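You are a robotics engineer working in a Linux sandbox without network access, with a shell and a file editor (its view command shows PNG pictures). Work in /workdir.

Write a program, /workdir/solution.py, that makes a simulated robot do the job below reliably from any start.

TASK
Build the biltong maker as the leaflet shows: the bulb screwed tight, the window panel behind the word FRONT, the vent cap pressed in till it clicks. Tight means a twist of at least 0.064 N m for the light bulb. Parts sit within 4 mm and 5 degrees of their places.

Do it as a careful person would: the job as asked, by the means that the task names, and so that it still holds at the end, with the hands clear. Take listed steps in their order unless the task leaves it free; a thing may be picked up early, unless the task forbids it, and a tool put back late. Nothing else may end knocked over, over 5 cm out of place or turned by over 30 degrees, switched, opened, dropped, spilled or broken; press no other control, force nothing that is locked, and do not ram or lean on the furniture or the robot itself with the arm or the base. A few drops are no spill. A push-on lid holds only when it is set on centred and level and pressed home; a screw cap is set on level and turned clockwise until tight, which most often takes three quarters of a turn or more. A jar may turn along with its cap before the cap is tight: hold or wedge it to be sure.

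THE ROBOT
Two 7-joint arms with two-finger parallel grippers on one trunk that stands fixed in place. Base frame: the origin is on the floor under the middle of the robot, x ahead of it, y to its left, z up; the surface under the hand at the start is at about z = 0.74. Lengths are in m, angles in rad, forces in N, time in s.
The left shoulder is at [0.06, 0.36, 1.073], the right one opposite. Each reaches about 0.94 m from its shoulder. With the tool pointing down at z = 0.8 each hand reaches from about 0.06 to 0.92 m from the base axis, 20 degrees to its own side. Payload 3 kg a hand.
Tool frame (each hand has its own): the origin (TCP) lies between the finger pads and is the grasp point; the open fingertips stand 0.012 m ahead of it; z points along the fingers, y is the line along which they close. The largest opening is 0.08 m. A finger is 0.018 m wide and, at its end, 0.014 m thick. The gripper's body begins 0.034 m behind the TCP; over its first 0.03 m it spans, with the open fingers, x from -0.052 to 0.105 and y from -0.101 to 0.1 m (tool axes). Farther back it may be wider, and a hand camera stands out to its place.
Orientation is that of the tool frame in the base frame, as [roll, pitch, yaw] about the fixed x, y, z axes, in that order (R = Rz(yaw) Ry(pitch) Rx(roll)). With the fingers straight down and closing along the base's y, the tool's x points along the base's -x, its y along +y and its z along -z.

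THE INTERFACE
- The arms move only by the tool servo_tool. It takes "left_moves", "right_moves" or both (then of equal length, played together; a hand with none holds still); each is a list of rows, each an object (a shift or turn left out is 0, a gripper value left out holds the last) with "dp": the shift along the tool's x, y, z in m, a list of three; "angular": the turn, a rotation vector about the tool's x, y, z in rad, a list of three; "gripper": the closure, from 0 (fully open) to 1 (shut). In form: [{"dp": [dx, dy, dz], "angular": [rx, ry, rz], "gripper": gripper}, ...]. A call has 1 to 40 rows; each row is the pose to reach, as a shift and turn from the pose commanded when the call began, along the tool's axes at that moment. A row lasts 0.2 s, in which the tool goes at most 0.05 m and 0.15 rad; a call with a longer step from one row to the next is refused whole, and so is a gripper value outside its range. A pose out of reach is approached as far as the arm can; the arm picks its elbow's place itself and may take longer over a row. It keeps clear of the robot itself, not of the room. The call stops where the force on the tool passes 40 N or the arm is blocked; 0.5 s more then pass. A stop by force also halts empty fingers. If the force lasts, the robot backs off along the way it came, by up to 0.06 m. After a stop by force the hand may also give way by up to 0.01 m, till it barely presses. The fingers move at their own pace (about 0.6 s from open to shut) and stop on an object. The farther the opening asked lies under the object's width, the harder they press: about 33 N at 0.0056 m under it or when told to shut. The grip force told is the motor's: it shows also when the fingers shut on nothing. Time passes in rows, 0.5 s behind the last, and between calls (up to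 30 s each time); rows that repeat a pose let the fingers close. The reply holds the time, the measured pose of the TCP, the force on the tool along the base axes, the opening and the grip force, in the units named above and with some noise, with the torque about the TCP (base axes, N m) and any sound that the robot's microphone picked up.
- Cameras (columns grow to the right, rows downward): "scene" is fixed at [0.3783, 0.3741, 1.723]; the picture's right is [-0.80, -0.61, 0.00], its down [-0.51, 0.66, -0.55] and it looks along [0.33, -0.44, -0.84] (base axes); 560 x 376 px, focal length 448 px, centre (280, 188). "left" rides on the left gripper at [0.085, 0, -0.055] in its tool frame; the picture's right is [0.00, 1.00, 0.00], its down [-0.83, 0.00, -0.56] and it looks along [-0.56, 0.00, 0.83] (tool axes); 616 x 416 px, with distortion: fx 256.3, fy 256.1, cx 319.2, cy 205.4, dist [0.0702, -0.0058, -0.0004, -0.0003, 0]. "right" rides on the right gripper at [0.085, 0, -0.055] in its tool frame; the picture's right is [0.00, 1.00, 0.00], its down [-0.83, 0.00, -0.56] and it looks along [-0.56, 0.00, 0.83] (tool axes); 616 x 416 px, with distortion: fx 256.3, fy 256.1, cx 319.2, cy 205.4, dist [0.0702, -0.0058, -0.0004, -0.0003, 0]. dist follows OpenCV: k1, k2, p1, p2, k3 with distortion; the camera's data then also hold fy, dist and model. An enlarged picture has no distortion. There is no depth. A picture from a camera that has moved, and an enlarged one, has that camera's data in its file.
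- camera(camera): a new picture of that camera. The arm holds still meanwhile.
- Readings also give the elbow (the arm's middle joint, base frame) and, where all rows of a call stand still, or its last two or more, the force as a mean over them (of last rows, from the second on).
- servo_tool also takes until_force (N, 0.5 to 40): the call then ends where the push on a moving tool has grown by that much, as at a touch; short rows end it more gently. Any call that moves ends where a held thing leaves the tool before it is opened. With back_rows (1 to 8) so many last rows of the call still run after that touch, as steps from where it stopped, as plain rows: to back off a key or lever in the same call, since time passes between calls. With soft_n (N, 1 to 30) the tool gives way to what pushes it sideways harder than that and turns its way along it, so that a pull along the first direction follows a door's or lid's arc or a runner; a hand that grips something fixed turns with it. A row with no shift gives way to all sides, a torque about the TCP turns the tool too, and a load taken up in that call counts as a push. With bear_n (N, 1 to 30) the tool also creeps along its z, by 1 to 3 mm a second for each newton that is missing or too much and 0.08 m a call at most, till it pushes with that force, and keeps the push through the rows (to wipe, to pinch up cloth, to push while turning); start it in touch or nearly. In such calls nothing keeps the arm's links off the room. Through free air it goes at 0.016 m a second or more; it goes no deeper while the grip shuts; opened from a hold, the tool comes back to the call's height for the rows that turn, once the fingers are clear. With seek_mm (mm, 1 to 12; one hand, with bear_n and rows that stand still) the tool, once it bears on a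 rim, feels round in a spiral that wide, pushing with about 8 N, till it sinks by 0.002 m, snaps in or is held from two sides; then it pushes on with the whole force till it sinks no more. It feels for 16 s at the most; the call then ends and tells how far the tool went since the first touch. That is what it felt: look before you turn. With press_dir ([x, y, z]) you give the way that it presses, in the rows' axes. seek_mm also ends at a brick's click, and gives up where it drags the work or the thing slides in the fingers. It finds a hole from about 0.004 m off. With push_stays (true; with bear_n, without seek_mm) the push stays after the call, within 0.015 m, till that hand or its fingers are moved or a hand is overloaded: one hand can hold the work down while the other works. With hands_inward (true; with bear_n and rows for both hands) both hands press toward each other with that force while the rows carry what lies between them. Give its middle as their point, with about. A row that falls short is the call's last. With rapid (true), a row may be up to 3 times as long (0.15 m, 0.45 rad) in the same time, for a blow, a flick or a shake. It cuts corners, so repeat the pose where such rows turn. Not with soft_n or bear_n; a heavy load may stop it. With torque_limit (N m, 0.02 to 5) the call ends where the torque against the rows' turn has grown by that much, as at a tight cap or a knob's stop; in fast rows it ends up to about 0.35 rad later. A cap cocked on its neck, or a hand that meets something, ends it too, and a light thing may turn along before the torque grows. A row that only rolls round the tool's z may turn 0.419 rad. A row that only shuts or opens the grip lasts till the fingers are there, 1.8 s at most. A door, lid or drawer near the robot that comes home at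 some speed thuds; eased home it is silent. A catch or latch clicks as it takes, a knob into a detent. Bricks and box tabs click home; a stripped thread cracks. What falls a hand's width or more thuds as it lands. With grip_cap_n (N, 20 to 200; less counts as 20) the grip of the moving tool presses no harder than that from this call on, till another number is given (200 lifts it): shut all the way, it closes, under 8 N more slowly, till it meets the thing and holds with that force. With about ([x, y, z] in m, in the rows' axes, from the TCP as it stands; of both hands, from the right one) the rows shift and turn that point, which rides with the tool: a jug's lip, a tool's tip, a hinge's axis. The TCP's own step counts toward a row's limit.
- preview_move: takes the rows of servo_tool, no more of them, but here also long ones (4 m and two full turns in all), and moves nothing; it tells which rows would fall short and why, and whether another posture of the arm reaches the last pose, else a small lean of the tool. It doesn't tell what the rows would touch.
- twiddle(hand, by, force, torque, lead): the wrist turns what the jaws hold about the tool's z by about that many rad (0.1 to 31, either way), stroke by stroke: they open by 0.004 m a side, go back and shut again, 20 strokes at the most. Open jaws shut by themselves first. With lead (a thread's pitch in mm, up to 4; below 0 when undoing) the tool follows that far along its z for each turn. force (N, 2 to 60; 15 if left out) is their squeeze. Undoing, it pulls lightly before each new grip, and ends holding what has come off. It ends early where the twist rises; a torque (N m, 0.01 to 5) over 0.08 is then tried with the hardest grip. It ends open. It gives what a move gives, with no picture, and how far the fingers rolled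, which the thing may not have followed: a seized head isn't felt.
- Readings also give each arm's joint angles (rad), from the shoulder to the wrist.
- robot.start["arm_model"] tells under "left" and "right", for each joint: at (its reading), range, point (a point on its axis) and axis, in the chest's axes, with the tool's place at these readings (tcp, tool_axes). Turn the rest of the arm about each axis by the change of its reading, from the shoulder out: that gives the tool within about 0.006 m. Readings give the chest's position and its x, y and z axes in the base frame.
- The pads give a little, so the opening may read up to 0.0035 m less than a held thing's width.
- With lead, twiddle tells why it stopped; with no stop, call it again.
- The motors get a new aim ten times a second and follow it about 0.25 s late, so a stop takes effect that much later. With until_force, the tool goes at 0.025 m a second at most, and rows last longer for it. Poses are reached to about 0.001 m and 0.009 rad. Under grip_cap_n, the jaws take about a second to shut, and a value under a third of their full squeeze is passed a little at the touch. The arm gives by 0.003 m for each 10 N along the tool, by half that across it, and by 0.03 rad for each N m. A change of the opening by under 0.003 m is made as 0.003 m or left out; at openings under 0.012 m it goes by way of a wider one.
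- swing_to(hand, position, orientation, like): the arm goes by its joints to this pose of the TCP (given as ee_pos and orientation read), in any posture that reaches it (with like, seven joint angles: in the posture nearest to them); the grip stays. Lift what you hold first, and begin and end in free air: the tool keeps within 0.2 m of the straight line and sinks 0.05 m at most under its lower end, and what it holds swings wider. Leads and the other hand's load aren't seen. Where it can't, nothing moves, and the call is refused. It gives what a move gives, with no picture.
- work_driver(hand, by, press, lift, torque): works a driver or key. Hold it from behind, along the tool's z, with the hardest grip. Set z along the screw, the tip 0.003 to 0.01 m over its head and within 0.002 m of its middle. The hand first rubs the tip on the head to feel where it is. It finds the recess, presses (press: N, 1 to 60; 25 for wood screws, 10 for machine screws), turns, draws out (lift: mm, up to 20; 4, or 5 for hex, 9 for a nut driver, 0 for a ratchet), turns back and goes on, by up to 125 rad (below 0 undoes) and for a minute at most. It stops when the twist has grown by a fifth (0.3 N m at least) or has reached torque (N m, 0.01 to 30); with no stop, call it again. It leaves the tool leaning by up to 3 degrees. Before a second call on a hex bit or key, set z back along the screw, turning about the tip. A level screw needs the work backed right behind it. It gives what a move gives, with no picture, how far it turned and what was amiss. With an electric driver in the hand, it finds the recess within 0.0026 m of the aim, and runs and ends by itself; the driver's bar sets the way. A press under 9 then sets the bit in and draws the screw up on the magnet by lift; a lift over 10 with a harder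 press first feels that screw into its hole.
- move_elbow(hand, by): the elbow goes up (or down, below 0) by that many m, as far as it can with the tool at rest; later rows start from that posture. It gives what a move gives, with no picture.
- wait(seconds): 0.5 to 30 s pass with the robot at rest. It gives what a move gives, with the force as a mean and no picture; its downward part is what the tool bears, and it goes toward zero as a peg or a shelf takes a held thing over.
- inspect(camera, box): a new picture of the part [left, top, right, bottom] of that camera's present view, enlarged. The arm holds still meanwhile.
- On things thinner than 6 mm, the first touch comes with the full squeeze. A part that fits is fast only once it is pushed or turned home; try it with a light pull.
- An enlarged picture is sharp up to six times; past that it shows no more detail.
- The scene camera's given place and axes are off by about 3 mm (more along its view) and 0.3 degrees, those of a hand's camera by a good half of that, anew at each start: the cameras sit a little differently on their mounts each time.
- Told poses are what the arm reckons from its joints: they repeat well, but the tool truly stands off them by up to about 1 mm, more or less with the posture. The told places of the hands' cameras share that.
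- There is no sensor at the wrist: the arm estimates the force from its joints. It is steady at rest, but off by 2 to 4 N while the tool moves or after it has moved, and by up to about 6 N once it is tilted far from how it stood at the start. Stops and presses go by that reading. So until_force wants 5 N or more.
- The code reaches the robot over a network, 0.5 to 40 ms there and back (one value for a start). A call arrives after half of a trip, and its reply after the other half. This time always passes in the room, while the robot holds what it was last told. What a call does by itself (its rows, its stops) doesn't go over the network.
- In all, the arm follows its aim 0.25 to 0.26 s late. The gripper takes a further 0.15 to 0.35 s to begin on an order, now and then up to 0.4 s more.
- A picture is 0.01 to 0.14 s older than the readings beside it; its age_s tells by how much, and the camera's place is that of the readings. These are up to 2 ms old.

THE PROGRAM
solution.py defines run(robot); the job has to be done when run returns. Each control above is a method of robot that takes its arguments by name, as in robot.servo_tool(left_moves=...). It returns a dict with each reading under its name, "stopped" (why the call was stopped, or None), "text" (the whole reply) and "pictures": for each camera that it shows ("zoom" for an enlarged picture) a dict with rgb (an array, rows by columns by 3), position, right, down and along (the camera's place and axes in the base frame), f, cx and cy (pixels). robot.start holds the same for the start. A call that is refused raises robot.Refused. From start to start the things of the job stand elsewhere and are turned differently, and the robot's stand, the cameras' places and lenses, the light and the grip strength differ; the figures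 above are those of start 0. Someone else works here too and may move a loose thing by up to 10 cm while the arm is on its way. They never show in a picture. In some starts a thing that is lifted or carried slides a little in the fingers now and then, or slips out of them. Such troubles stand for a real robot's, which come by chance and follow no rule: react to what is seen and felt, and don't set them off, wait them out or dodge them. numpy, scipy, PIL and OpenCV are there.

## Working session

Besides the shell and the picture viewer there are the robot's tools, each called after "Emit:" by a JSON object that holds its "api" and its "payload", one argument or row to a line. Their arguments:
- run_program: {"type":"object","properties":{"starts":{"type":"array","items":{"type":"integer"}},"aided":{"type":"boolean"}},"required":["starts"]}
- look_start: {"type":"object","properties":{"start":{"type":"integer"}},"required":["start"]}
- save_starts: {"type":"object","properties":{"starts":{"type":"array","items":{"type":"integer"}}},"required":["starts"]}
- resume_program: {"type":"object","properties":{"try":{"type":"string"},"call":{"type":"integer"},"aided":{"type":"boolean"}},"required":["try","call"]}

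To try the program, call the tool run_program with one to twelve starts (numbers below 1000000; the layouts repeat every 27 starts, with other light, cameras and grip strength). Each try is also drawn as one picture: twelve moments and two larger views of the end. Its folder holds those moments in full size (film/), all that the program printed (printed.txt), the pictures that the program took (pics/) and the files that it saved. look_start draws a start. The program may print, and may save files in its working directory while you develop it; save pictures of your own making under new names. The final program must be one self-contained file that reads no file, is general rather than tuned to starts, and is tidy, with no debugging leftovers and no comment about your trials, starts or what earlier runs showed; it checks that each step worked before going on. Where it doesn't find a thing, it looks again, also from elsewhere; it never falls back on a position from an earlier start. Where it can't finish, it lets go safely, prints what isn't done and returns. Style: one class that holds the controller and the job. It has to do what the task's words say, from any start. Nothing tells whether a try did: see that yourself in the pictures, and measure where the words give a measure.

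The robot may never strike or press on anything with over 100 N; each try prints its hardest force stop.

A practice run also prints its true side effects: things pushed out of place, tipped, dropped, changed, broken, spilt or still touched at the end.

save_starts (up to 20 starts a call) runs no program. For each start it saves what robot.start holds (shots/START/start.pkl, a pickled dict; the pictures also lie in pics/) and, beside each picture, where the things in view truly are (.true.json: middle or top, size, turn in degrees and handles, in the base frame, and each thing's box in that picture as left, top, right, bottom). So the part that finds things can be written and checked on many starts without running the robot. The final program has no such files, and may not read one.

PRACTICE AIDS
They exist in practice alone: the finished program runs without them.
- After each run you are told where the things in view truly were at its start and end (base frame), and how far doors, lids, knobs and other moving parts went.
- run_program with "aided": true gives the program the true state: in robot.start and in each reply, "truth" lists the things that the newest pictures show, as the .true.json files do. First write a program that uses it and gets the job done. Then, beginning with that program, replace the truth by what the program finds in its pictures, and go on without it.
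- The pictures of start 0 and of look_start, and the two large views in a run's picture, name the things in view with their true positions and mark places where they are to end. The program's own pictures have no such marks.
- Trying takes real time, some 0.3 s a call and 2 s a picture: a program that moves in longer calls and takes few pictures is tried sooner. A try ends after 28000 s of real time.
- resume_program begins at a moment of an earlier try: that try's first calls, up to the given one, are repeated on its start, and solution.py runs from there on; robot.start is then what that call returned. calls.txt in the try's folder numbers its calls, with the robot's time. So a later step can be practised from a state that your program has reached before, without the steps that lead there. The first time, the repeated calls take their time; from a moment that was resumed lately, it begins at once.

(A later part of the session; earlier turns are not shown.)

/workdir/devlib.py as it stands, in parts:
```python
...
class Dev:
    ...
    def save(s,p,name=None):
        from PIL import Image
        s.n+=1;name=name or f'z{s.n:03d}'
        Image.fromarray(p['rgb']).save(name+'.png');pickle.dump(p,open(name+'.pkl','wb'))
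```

```bash
cd /workdir; cat src/50_handle.py; cat src/17_grips.py
```

```text
    # Handling

    def strain(self, hand, poses, width, things):
        """A cost for how near the worst tool pose along the first axis comes to the limits."""
        things = things + self.arm_at(OTHER[hand], tool(PARK[OTHER[hand]]))
        spare, body, tip = self.margins(hand, poses.reshape(-1, 4, 4), width, things)
        cost = (shortfall(spare, 0.04) + shortfall(spare, 0.012)
                + shortfall(body, 0.012) + shortfall(tip, 0.003))
        return cost.reshape(poses.shape[:-2]).max(0)

    def passing_costs(self, meetings, lefts, rights):
        """For each meeting and each grip of each hand, the cost of both holding a part there."""
        key = lefts.tobytes(), rights.tobytes()
        if key not in self.passes:
            costs = []
            for meeting in meetings:
                limbs = self.limbs("right", meeting @ rights)
                arms = [self.arm_at("left", pose) for pose in meeting @ lefts]
                gaps = np.min([[clearance(*limb, arm) for arm in arms] for limb in limbs], 0)
                left, right = (arm_links(hand, self.shoulders[hand], meeting @ grips)[0]
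                               for hand, grips in zip(HANDS, (lefts, rights)))
                costs.append(shortfall(left, 0.04)[:, None] + shortfall(right, 0.04)
                             + shortfall(gaps - 0.005, 0.02))
            self.passes[key] = np.array(costs)
        return self.passes[key]

    def lifting(self, item):
        """The poses by which a part leaves its place; a panel goes along its slot in the holder."""
        if not any(self.rides_on(item, holder) for holder in self.all_of("holder")):
            return np.array([shift(z=0.05) @ item.pose])
        back = -0.07 * np.sign(item.pose[0, 0])
        return item.pose @ np.array([shift(z=0.04), shift(back, 0, PANEL_HEIGHT + 0.015)])

    def taking_costs(self, hand, item, grips, things):
        """For each grip, the cost of taking a part from where it is."""
        poses = [item.pose @ grips @ shift(z=-STANDOFF), item.pose @ grips,
                 *self.lifting(item)[:, None] @ grips]
        return self.strain(hand, np.array(poses), HANDLING[item.kind].opening, things)

    def placing_costs(self, hand, item, grips, way, things):
        """For each spin and grip, the cost of taking a part through the poses of the way."""
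        poses = np.array(way)[:, None, None] @ HANDLING[item.kind].spins[:, None] @ grips
        poses = np.concatenate([poses, poses[-1:] @ shift(z=-RETREAT / 2)])
        return self.strain(hand, poses, HANDLING[item.kind].opening, things)

    def plan(self, item, way, things):
        """The best way to get a part through the poses of the way, the last one being its seat.

        It gives the cost, the hand and grip that take the part, the hand and grip that place it,
        and the spin with which it goes into the seat.
        """
        how, holding = HANDLING[item.kind], self.hand_with(item)
        grips, costs = how.grips, how.costs
        if holding:
            grips, costs = np.array([item.pivot, *grips]), np.r_[0, costs]
            take = {hand: np.full(len(grips), np.inf) for hand in HANDS}
            take[holding][0] = 0
        else:
            take = {hand: self.taking_costs(hand, item, grips, things) for hand in HANDS}
        place = {hand: self.placing_costs(hand, item, grips, way, things) for hand in HANDS}
        plans = []
        for giver, taker in (*zip(HANDS, HANDS), *OTHER.items()):
            if giver == taker:
                link = np.where(np.eye(len(grips)), 0, np.inf)[None]
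            elif how.meetings and min(plan.cost for plan in plans) > HANDOVER:
                both = self.passing_costs(how.meetings, grips, grips)
                link = HANDOVER + costs + (both if giver == "left" else both.transpose(0, 2, 1))
            else:
                break
            total = (costs + take[giver])[:, None] + link + place[taker].min(0)
            meeting, first, second = np.unravel_index(total.argmin(), total.shape)
            plans.append(SimpleNamespace(
                cost=total.min(), giver=giver, first=grips[first], meeting=meeting,
                hand=taker, grip=grips[second], spin=how.spins[place[taker][:, second].argmin()]))
        return min(plans, key=lambda plan: plan.cost)

    def spot(self, hand, item, sigma):
        """Tells whether the hand's camera shows the part about where it should be, and fits it."""
        return self.refit([self.look(hand, skin_of(item))], (item, sigma))

    def grasp(self, hand, item, grip, sigma):
        """Goes to the part, looks where exactly it is, and shuts the fingers on it."""
        how = HANDLING[item.kind]
        onward = [] if self.held[OTHER[hand]] else self.lifting(item) @ grip
        self.travel(hand, item.pose @ grip @ shift(z=-STANDOFF), item.pose @ grip, *onward)
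        if not self.spot(hand, item, sigma):
            raise RuntimeError(f"the {item.kind} is not where it was seen")
        self.set_width(hand, how.opening)
        goal = item.pose @ grip
        if self.move(hand, goal @ shift(z=-0.035), step=0.012, until_force=15):
            self.move(hand, goal, step=0.005, until_force=10)
        there = (distance(self.pose(hand), goal) < 4 and self.spot(hand, item, sigma)
                 and distance(goal, item.pose @ grip) < MOST_SKEW)
        if there:
            self.call("servo_tool", **{hand + "_moves": [{"gripper": 1}] * 3}, grip_cap_n=how.force)
        if not there or abs(self.width(hand) - how.width + 0.001) > min(0.004, how.width / 2):
            self.release(hand, how.opening)
            raise RuntimeError(f"the fingers didn't get round the {item.kind}")
        if not self.hand_with(item):
            item.home = goal @ inverse(grip)
        item.grip = item.pivot = grip
        self.held = {hand: item, OTHER[hand]: None}

    def lift(self, hand):
        """Lifts the held part; a panel that lags behind in the fingers is let down again."""
        item = self.held[hand]
        first, *rest = self.lifting(item) @ item.pivot
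        self.move(hand, first, step=0.006)
        if item.kind in PANELS:
            self.fit_held(hand, [self.look(hand)])
            if distance(item.pivot, item.grip) > MOST_SKEW:
                self.set_down(hand)
                raise RuntimeError(f"the {item.kind} slid in the fingers")
        for pose in rest:
            self.move(hand, pose, step=0.016)

    def release(self, hand, opening):
        """Opens the fingers and draws them back."""
        self.forget_hold(hand)
        self.set_width(hand, opening)
        self.move(hand, self.pose(hand) @ shift(z=-RETREAT), step=0.012)

    def pass_on(self, item, meeting, grip):
        """Hands a part to the other hand, which takes it with this grip."""
        giver = self.hand_with(item)
        self.travel(giver, meeting @ item.pivot, meeting @ item.pivot)
        self.grasp(OTHER[giver], item, grip, SLID)
        self.release(giver, HANDLING[item.kind].opening + 0.02)

    def give_up_grip(self, item):
        """Ends a grip that is of no more use: a panel is passed on, any other part put back."""
        giver, how = self.hand_with(item), HANDLING[item.kind]
        if item.kind in PANELS:
            pair = [item.pivot[None] if hand == giver else how.grips for hand in HANDS]
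            costs = self.passing_costs(how.meetings, *pair).reshape(-1, len(how.grips)) + how.costs
            meeting, grip = np.unravel_index(costs.argmin(), costs.shape)
            self.pass_on(item, how.meetings[meeting], how.grips[grip])
        else:
            self.put_back(giver)

    def fetch(self, item, entry, path):
        """Takes a part in by the poses of the entry, so that it can go on along the path."""
        plan = self.plan(item, entry + path, self.others(item))
        if plan.cost >= FORBIDDEN:
            if self.hand_with(item):
                self.give_up_grip(item)
            elif item.kind == "rod":
                self.lay_aside(item, entry + path, self.base.pose)
            raise RuntimeError(f"there is no way to get the {item.kind} to its place")
        if not self.hand_with(item):
            self.sounds = []
            self.grasp(plan.giver, item, plan.first, leeway(item))
            self.lift(plan.giver)
        if plan.hand != plan.giver:
            self.pass_on(item, HANDLING[item.kind].meetings[plan.meeting], plan.grip)
        item.grip = item.pivot
        course = np.array(entry + path[-1:]) @ plan.spin @ item.grip
        self.travel(plan.hand, *course, course[-1] @ shift(z=-RETREAT))
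        self.move(plan.hand, *course[:-1], step=0.012)
        return plan.hand, plan.spin

    def sight(self, hand, anchors, directions):
        """Looks at the held part and at what it goes into, with both cameras, and fits them."""
        item, views = self.held[hand], []
        frame = skin_of(item, *(anchor for anchor, _ in anchors))
        away = 0.2 + np.ptp(item.shape.skin[:, 2]) * 0.6
        for azimuth, elevation in directions:
            views.append(self.observe(OTHER[hand], skin_of(item), SIDE[hand] * azimuth, elevation,
                                      away, frame, views))
        self.fit_held(hand, [self.look(hand), *views], *anchors)
        if max(anchor.quality for anchor, _ in anchors) < FOUND:
            raise RuntimeError(f"the {item.kind}'s seat is not where it should be")
        if item.quality < FOUND:
            raise RuntimeError(f"the {item.kind} is not to be seen in the fingers")

    def insert(self, hand, poses):
        """Takes the held part through the poses till it bears, and tells whether it is then down.

        On its way down it stops at a light touch; sideways it may push a little harder.
        """
        def sinking(leg):
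            way = leg[1][:3, 3] - leg[0][:3, 3]
            return -way[2] > np.linalg.norm(way[:2])

        item = self.held[hand]
        goals = [pose @ item.pivot for pose in (*poses, shift(z=-0.003) @ poses[-1])]
        self.move(hand, goals[0], step=0.008)
        for downward, legs in groupby(zip(goals, goals[1:]), sinking):
            stops = [end for _, end in legs]
            if not self.move(hand, *stops, step=0.004, until_force=6 if downward else 12):
                break
        low, high = HANDLING[item.kind].bearing
        return low < self.pose(hand)[2, 3] - goals[-2][2, 3] < high

    def install(self, item, seats, entry, path, anchors, directions, across, shove=(0, 0, 0)):
        """Fetches a part, sets it into its seat, lets go and checks that it has settled there.

        path gives the poses into the seat for a grip; the part is seen from the directions, as
        azimuths toward the holding hand and elevations, at the entry's last pose. Where it doesn't
        go down, it is seen anew and tried a little to either side, across. Once down, it is shoved.
        """
        item.seats = seats
        lies_there = not self.hand_with(item) and self.seat_of(item) is not None
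        if lies_there and self.seated(item, anchors):
            return
        hand, spin = self.fetch(item, entry, path(np.eye(4)))
        for nudge in (0, 1, -1, 2, -2):
            self.sight(hand, anchors, directions)
            if distance(item.pivot, item.grip) > MOST_SKEW:
                hand, spin = self.fetch(item, entry, path(np.eye(4)))
                self.sight(hand, anchors, directions)
            poses = path(spin @ item.pivot)
            aside = shift(*poses[-1][:3, :3] @ np.multiply(across, nudge))
            if self.insert(hand, [aside @ pose @ spin for pose in poses]):
                break
            rise = shift(z=poses[0][2, 3] - item.pose[2, 3])
            self.move(hand, rise @ self.pose(hand), entry[-1] @ spin @ item.pivot, step=0.006)
        else:
            raise RuntimeError(f"the {item.kind} doesn't go into its seat")
        if np.any(shove):
            self.move(hand, shift(*shove) @ self.pose(hand), step=0.002)
        self.release(hand, HANDLING[item.kind].opening)
        if not self.seated(item, anchors):
            raise RuntimeError(f"the {item.kind} has not settled in its seat")

    def seat_of(self, item):
        """The seat that a part lies in, if any."""
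        found = inverse(self.base.pose) @ item.pose
        seat = min((seat @ spin for seat in item.seats for spin in HANDLING[item.kind].spins),
                   key=lambda pose: np.abs(pose - found).sum())
        foot = item.shape.skin[item.shape.skin[:, 2] == item.shape.skin[:, 2].min()]
        rise = apply(found, foot)[:, 2] - apply(seat, foot)[:, 2]
        near = np.linalg.norm((found - seat)[:2, 3]) < SEATED_ASIDE
        return seat if near and -SEATED_BELOW < rise.min() <= rise.max() < SEATED_ABOVE else None

    def seated(self, item, anchors):
        """Looks whether a part lies in a seat; if so, it counts as built in from now on."""
        parts, item.seat = [item, *(anchor for anchor, _ in anchors)], None
        views = [self.look(hand, skin_of(*parts)) for hand in HANDS]
        for directions in ([], [(30, 50), (-30, 50)]):
            views += self.look_round(item, directions)
            self.refit(views, (item, SET_DOWN), *anchors)
            item.seat = self.seat_of(item) if item.quality > FOUND else None
            if item.seat is not None:
                return True
        return False

    def come_over(self, item, point, width, tilts=(0,)):
        """Takes the hand that gets there best to above a point of a built-in part.

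        It gives the hand, and the tool's pose at that point.
        """
        poses = np.array([tool(point, *angles) for angles in product(range(-90, 91, 30), tilts)])
        course = np.array([shift(z=RETREAT) @ poses, poses])
        costs = np.array([self.strain(hand, course, width, self.others(item))
                          + [distance(self.pose(hand), pose) / 1000 for pose in poses]
                          for hand in HANDS])
        side, best = np.unravel_index(costs.argmin(), costs.shape)
        self.travel(HANDS[side], *course[:, best])
        self.set_width(HANDS[side], width)
        return HANDS[side], poses[best]

    def put_back(self, hand):
        """Sets the held part down where it was taken from, or on what it meets above that place."""
        item = self.held[hand]
        way = np.array([*self.lifting(thing(item.kind, item.home))[::-1], item.home]) @ item.pivot
        _, arm_room, _ = self.margins(hand, way, self.width(hand), self.others(item))
        if arm_room.min() < -0.005:
            raise RuntimeError(f"there is no room for the arm to put the {item.kind} back")
        self.travel(hand, *way)
        self.move(hand, *way[1:], step=0.005, until_force=6)
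        self.release(hand, HANDLING[item.kind].opening)

    def set_down(self, hand):
        """Lowers the held part till it bears on whatever is below, and lets go."""
        item = self.held[hand]
        drop = shift(z=TABLE - skin_of(item)[:, 2].min())
        self.move(hand, drop @ self.pose(hand), step=0.005, until_force=6)
        self.release(hand, HANDLING[item.kind].opening)


# Grips and ways into seats

def handling(kind, grips, width, spins, force=100, play=0.012, bearing=(-0.006, 0.003), held=HELD,
             meetings=()):
    """How a kind of part is handled.

    grips are tool poses in the part's frame, each with a cost; the camera may be on either side.
    width is the part's width between the pads, and play how much wider the fingers open for it.
    spins are the motions after which the part fits its seat as before, and bearing is the range of
    heights over its seat in which it counts as down. held is how far it may be off in the fingers,
    and meetings are the poses in which it can be passed from hand to hand.
    """
    poses = np.array([pose @ turn("z", side) for pose, _ in grips for side in (0, 180)])
    costs = np.array([cost + extra for _, cost in grips for extra in (0, 0.02)])
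    costs += shortfall(clearance(poses, hand_boxes(OPEN)[:5], [thing(kind, np.eye(4))]), 0.008)
    usable = costs < FORBIDDEN
    return SimpleNamespace(grips=poses[usable], costs=costs[usable], width=width,
                           opening=width + play, spins=np.array(spins), force=force,
                           bearing=bearing, held=held, meetings=meetings)


def turns(axis, step):
    return [turn(axis, angle) for angle in range(0, 360, step)]


PANEL_MEETINGS = [shift(0.54, 0, 0.85) @ turn("z", yaw) for yaw in (-110, -70, 70, 110)]
CAP_MEETINGS = [shift(0.52, 0, 1.12) @ turn("zx", (15, roll)) for roll in (90, -90)]


def wide_handling(kind):
    """The farther from its middle a wide panel is held, the more it creeps round in the grip."""
    depths = 0.006, 0.011, 0.016, 0.02, 0.024
    holds = [*product((0.001, 0.035, 0.05), depths, (0, 15, 30, 38, 45)),
             *product([0.068], (0.016, 0.024), (0, 30, 45))]
    grips = [(end @ tool((-offset, 0, PANEL_HEIGHT - depth), tilt=tilt),
              80 * offset ** 2 + 1700 * (0.024 - depth) ** 2)
             for end, (offset, depth, tilt) in product(turns("z", 180), holds)]
    return handling(kind, grips, 2 * PANEL_HALF, turns("z", 180), meetings=PANEL_MEETINGS)


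def gauze_handling():
    """A gauze panel is held over one of the teeth on its ledge."""
    middle = shift(y=(LEDGE_OUT - PANEL_HALF) / 2)
    holds = list(product((-0.0175, 0.0175, 0.045), (0.214, 0.219), (0, 8, 15, 30, 38, 45)))
    grips = [(middle @ end @ tool((-offset, 0, height), tilt=tilt),
              4 * abs(offset) + 20 * (height - 0.214) + tilt / 500)
             for end, (offset, height, tilt) in product(turns("z", 180), holds)]
    return handling("gauze", grips, LEDGE_OUT + PANEL_HALF, [np.eye(4)], meetings=PANEL_MEETINGS)


def round_grips(heights, tilts):
    """A round part is held at the first of the heights at which the fingers have room."""
    return [(tool((0, 0, height + tilt * 0.0001), yaw, tilt), tilt / 60 + 0.3 * rank)
            for (rank, height), yaw, tilt in product(enumerate(heights), range(0, 360, 30), tilts)]


def bulb_handling():
    grips = round_grips((BULB_CENTRE + 0.002, BULB_GRIP), [0])
    return handling("bulb", grips, 2 * BULB_RADIUS, turns("z", 30), force=20,
                    bearing=(-0.0025, 0.003), held=ROLLED)


def cap_handling():
    """A cap that lies upside down is taken from its underside, and passed to the other hand."""
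    grips = round_grips((0.017, 0.023, 0.028), (0, 15, 30))
    grips += [(CAP_FLIP @ pose, cost) for pose, cost in round_grips([0.017], (0, 15))]
    return handling("cap", grips, 2 * CAP_RADIUS, turns("z", 30), play=0.014, meetings=CAP_MEETINGS)


def lid_handling():
    grips = round_grips([LID_TOP + 0.0135], (0, 12, 24))
    return handling("lid", grips, 2 * COLLAR_RADIUS, turns("z", 180), play=0.02)


def pan_handling():
    grips = [(side @ tool((-0.0495, along, PAN_TOP), yaw=90), 10 * abs(along))
             for side, along in product(turns("z", 180), (0, 0.03, -0.03))]
    return handling("pan", grips, 0.003, turns("z", 180), play=0.018)


def rod_handling():
    """A rod is round, so the hand may lean to either side of it, and differently in its seat."""
    holds = (0, 0), (0.03, 0), (0.06, 0), (0.09, 0), (0, 25), (0.09, 25)
    grips = [(end @ turn("y", roll) @ tool((0, -offset, rise), 90, tilt),
              6 * offset + tilt / 100 + abs(roll) / 100 + 35 * (rise + 0.001))
             for end, roll, (offset, tilt), rise
             in product(turns("z", 180), (0, 10, -10, 25, -25), holds, (-0.001, 0.003, 0.0065))]
    spins = [turn("y", roll) @ end for roll in (0, 10, -10, 20, -20) for end in turns("z", 180)]
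    return handling("rod", grips, 2 * ROD_RADIUS, spins, play=0.006, bearing=(-0.006, 0.007))


def base_handling():
    grips = [(tool((0, side * 0.0662, UPRIGHT_TOP - 0.012), tilt=tilt), tilt / 100)
             for side, tilt in product((1, -1), (0, 20))]
    return handling("base", grips, 0.012, [np.eye(4)])


HANDLING = {
    "bulb": bulb_handling(), "cap": cap_handling(), "lid": lid_handling(),
    "back": wide_handling("back"), "window": wide_handling("window"), "gauze": gauze_handling(),
    "pan": pan_handling(), "rod": rod_handling(), "base": base_handling(),
}


def slides(item):
    """Poses to which a held part may have slid between the pads."""
    motions = [np.eye(4), shift(0.01), shift(-0.01), shift(z=0.01)]
    motions += [turn("y", way * angle) for angle in (8, 16, 24, 32) for way in (1, -1)]
    sunk = [shift(z=-depth) @ item.pose for depth in (0.018, 0.027)]
    return [*(item.pose @ item.pivot @ np.array(motions) @ inverse(item.pivot)), *sunk]


def edge_first(seat, edge, tilt, depth, back, snug):
    """The poses that take a part into a seat of this depth, leading with the given point.

    Tilted, and set back from the wall, the part dips that point into the seat. It then goes snug
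    up to the wall, which leaves all the play to its other end, and is levelled.
    """
    toward, up = unit(np.multiply(edge, (1, 1, 0))), np.array([0, 0, 1])
    dipped = about(edge, twist(np.r_[0, 0, 0, np.radians(tilt) * np.cross(up, toward)]))
    stops = [(-back, depth + 0.004), (-back, depth - 0.005), (snug, depth - 0.005)]
    poses = [seat @ shift(*(along * toward + height * up)) for along, height in stops]
    return [*(pose @ dipped for pose in poses), poses[-1]]


def swaying(rim, across=0.0025, along=0.0):
    """Poses that sink slowly past the one at the rim of a seat, swaying so as to drop into it."""
    angles = np.radians(np.arange(12) * (120 if along else 180))
    heights = np.linspace(0.002, -0.0025, len(angles))
    return [shift(z=height) @ rim @ shift(along * np.sin(angle), across * np.cos(angle))
            for angle, height in zip(angles, heights)]
```

```bash
cd /workdir; ls runs/048_start149/pics | grep png | tail -22 | tr '\n' ' '; echo; ls runs/048_start150/pics | grep png | tr '\n' ' '; echo; ls pics w/*.png | head -80 | tr '\n' ' '
```

```text
326_zoom.png 327_zoom.png 332_zoom.png 336_zoom.png 343_zoom.png 344_zoom.png 354_zoom.png 355_zoom.png 358_zoom.png 362_zoom.png 371_zoom.png 374_zoom.png 375_zoom.png 384_zoom.png 385_zoom.png 388_zoom.png 392_zoom.png 401_zoom.png 403_zoom.png 404_zoom.png 409_zoom.png 410_zoom.png 
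000_left.png 000_right.png 000_scene.png 005_zoom.png 007_zoom.png 009_zoom.png 012_zoom.png 014_zoom.png 017_zoom.png 021_zoom.png 023_zoom.png 026_zoom.png 028_zoom.png 031_zoom.png 034_zoom.png 039_zoom.png 055_zoom.png 060_zoom.png 073_zoom.png 078_zoom.png 085_zoom.png 087_zoom.png 092_zoom.png 096_zoom.png 106_zoom.png 110_zoom.png 111_zoom.png 120_zoom.png 121_zoom.png 132_zoom.png 133_zoom.png 136_zoom.png 140_zoom.png 151_zoom.png 154_zoom.png 156_zoom.png 158_zoom.png 160_zoom.png 163_zoom.png 167_zoom.png 175_zoom.png 177_zoom.png 178_zoom.png 185_zoom.png 186_zoom.png 193_zoom.png 197_zoom.png 200_zoom.png 208_zoom.png 210_zoom.png 211_zoom.png 220_zoom.png 221_zoom.png 223_zoom.png 227_zoom.png 231_zoom.png 239_zoom.png 241_zoom.png 242_zoom.png 253_zoom.png 254_zoom.png 260_zoom.png 264_zoom.png 267_zoom.png 276_zoom.png 280_zoom.png 293_zoom.png 295_zoom.png 296_zoom.png 305_zoom.png 306_zoom.png 311_zoom.png 315_zoom.png 319_zoom.png 323_zoom.png 327_zoom.png 338_zoom.png 342_zoom.png 343_zoom.png 352_zoom.png 353_zoom.png 356_zoom.png 360_zoom.png 370_zoom.png 371_zoom.png 380_zoom.png 381_zoom.png 384_zoom.png 388_zoom.png 397_zoom.png 398_zoom.png 407_zoom.png 408_zoom.png 413_zoom.png 417_zoom.png 424_zoom.png 425_zoom.png 434_zoom.png 435_zoom.png 439_zoom.png 444_zoom.png 451_zoom.png 453_zoom.png 454_zoom.png 463_zoom.png 464_zoom.png 468_zoom.png 472_zoom.png 481_zoom.png 483_zoom.png 484_zoom.png 489_zoom.png 490_zoom.png 
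w/a.png w/b.png w/chk132.png w/ov27_0.png w/ov27_1.png w/ov27_2.png w/ov27_3.png w/ov33_0.png w/ov33_1.png w/ov33_2.png w/ov33_3.png w/ov34_0.png w/ov34_1.png w/ov34_2.png w/ov34_3.png w/toppled.png w/v.png  pics: 
```

View /workdir/runs/048_start150/film.png

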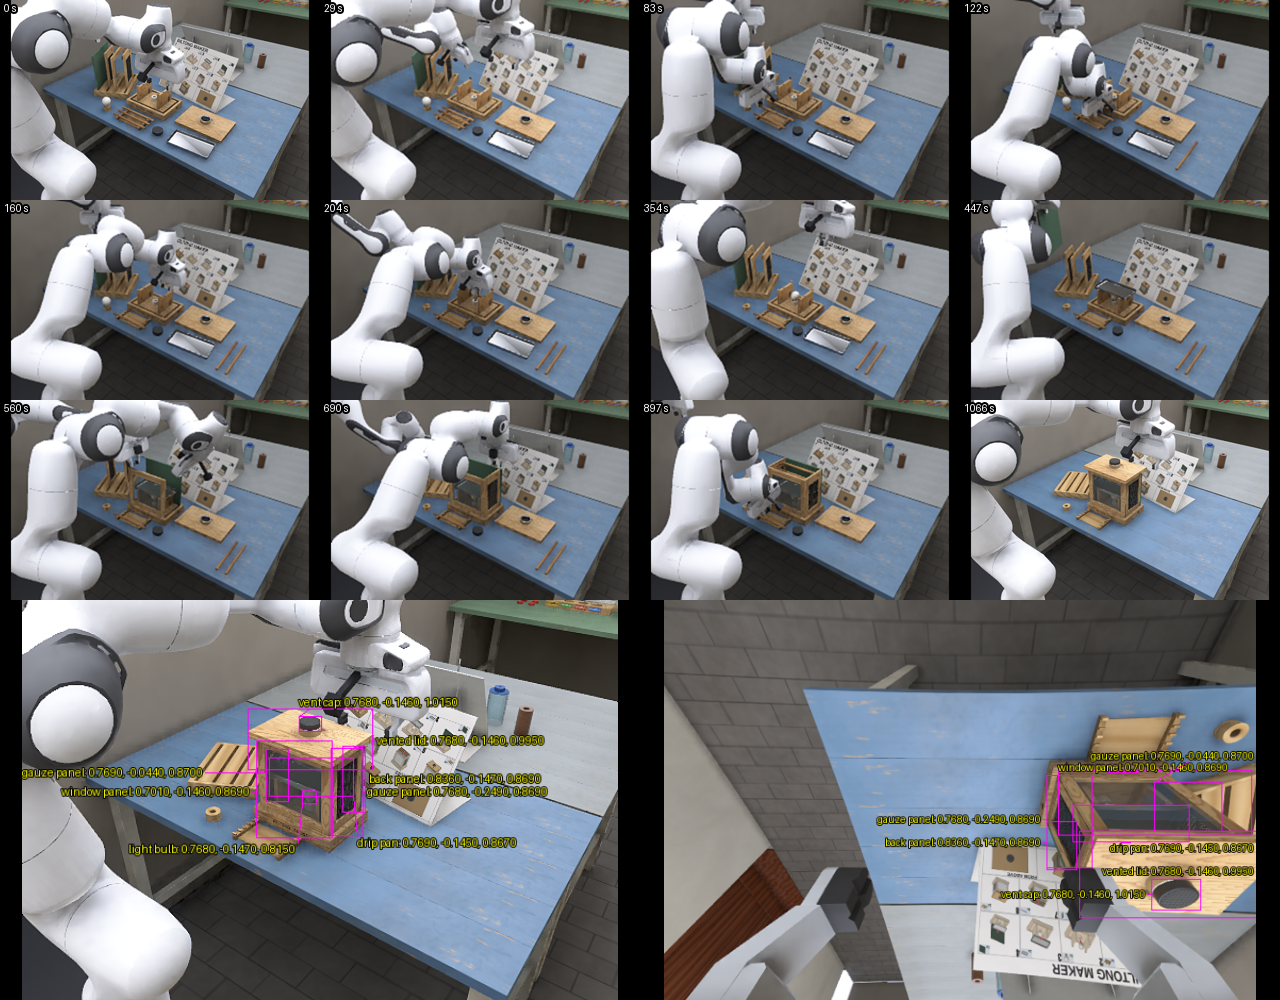

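```bash
cd /workdir; cat > w/mont.py <<'E'
import sys
from PIL import Image
def mont(paths,out,cols=3,W=500):
    ims=[Image.open(p).convert('RGB') for p in paths]
    ims=[i.resize((W,int(i.size[1]*W/i.size[0]))) for i in ims]
    H=max(i.size[1] for i in ims)
    o=Image.new('RGB',(W*cols,H*((len(ims)+cols-1)//cols)))
    for k,i in enumerate(ims): o.paste(i,((k%cols)*W,(k//cols)*H))
    o.save(out)
if __name__=='__main__':
    mont([f'{sys.argv[2]}/pics/{int(n):03d}_zoom.png' for n in sys.argv[3:]],sys.argv[1])
E
python3 w/mont.py w/c150.png runs/048_start150 223 231 239 241 242 254; python3 w/mont.py w/c149.png runs/048_start149 343 354 355 371 374 384
```

```text
(no output)
```

View /workdir/w/c150.png

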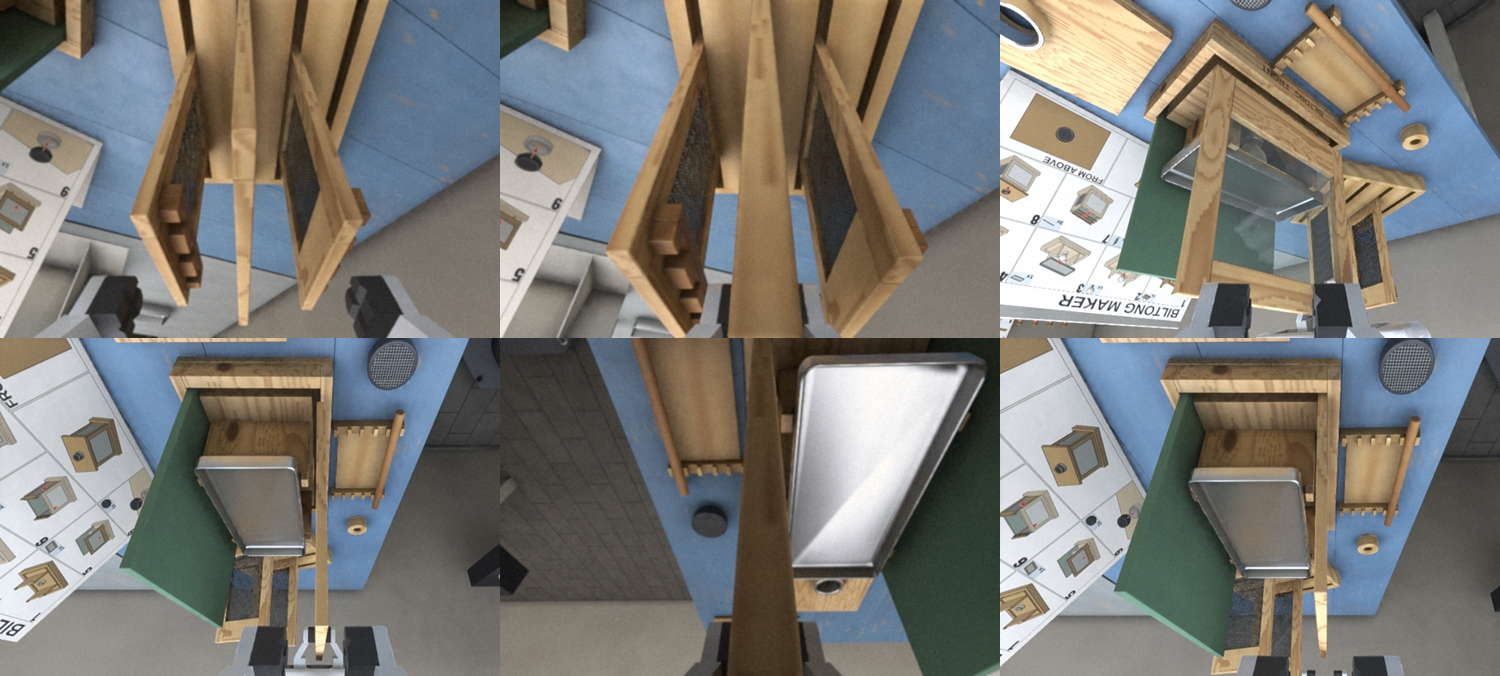

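View /workdir/w/c149.png

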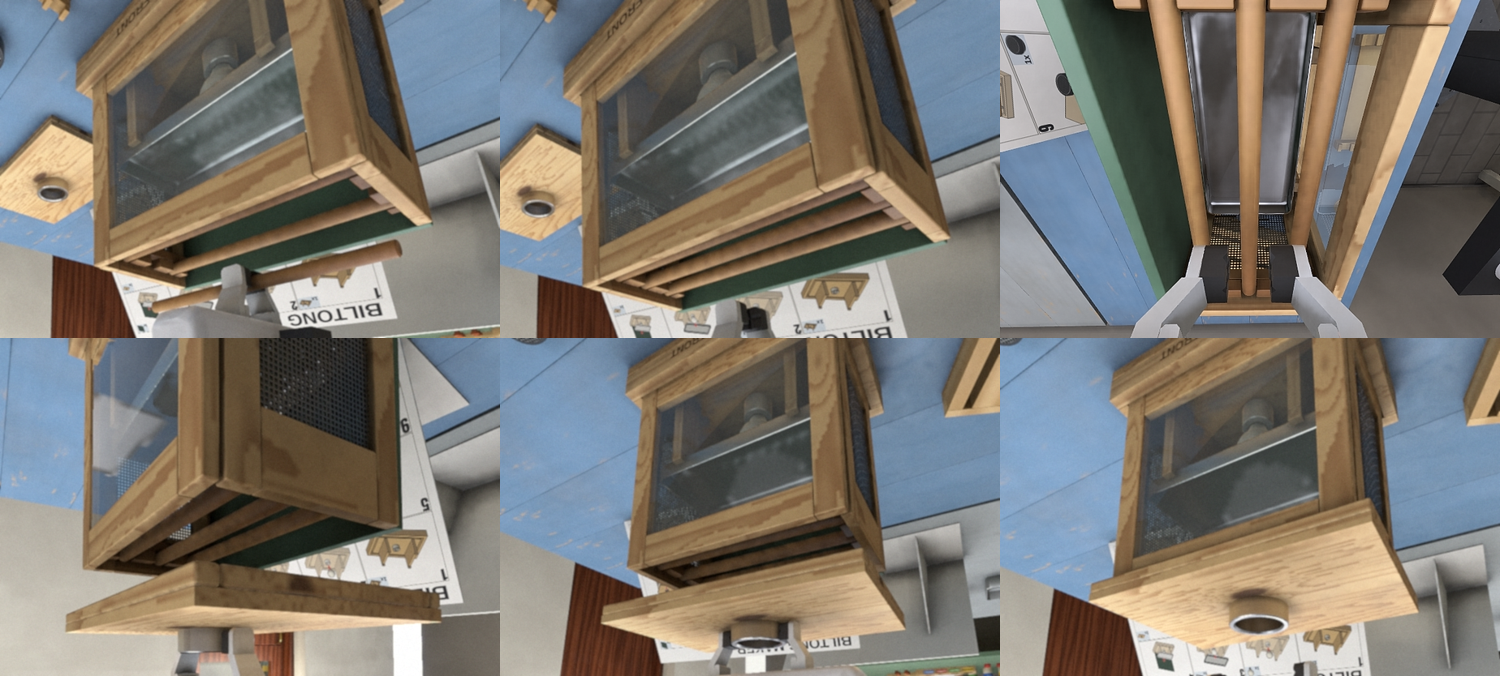

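```bash
cd /workdir; tail -62 runs/048_start148/calls.txt | cut -c1-170; ls runs/048_start148/pics | grep png | tail -22 | tr '\n' ' '
```

```text
297 756.4 s servo_tool
298 758.3 s servo_tool
299 758.3 s inspect
300 758.4 s inspect
301 768.7 s servo_tool
302 770.8 s servo_tool
303 773.0 s servo_tool
304 773.0 s inspect
305 774.0 s servo_tool
306 776.0 s servo_tool
307 778.5 s servo_tool
308 778.5 s inspect
309 780.1 s servo_tool
310 782.8 s servo_tool
311 786.4 s servo_tool
312 788.8 s servo_tool
313 788.8 s inspect
314 790.0 s servo_tool
315 794.2 s servo_tool
316 794.2 s inspect
317 796.8 s servo_tool
318 796.8 s inspect
319 799.2 s servo_tool
320 799.2 s inspect
321 803.5 s servo_tool
322 806.6 s servo_tool
323 806.7 s inspect
324 840.3 s servo_tool
325 840.3 s inspect
326 842.0 s servo_tool
327 842.0 s inspect
328 844.6 s servo_tool
329 844.6 s inspect
330 848.8 s servo_tool
331 852.1 s servo_tool
332 852.2 s inspect
333 856.0 s servo_tool
334 856.0 s inspect
335 889.3 s servo_tool
336 889.3 s inspect
337 890.9 s servo_tool
338 890.9 s inspect
339 893.5 s servo_tool
340 893.5 s inspect
341 897.5 s servo_tool
342 900.8 s servo_tool
343 900.9 s inspect
344 904.8 s servo_tool
345 904.8 s inspect
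346 938.1 s servo_tool
347 938.1 s inspect
348 939.7 s servo_tool
349 939.7 s inspect
350 942.4 s servo_tool
351 942.4 s inspect
352 946.2 s servo_tool
353 949.5 s servo_tool
354 949.6 s inspect
355 953.4 s servo_tool
356 953.4 s inspect
357 986.9 s servo_tool
358 988.1 s servo_tool
344_zoom.png 348_zoom.png 353_zoom.png 356_zoom.png 358_zoom.png 361_zoom.png 364_zoom.png 366_zoom.png 369_zoom.png 371_zoom.png 374_zoom.png 376_zoom.png 379_zoom.png 381_zoom.png 383_zoom.png 386_zoom.png 388_zoom.png 391_zoom.png 393_zoom.png 395_zoom.png 398_zoom.png 400_zoom.png 
```

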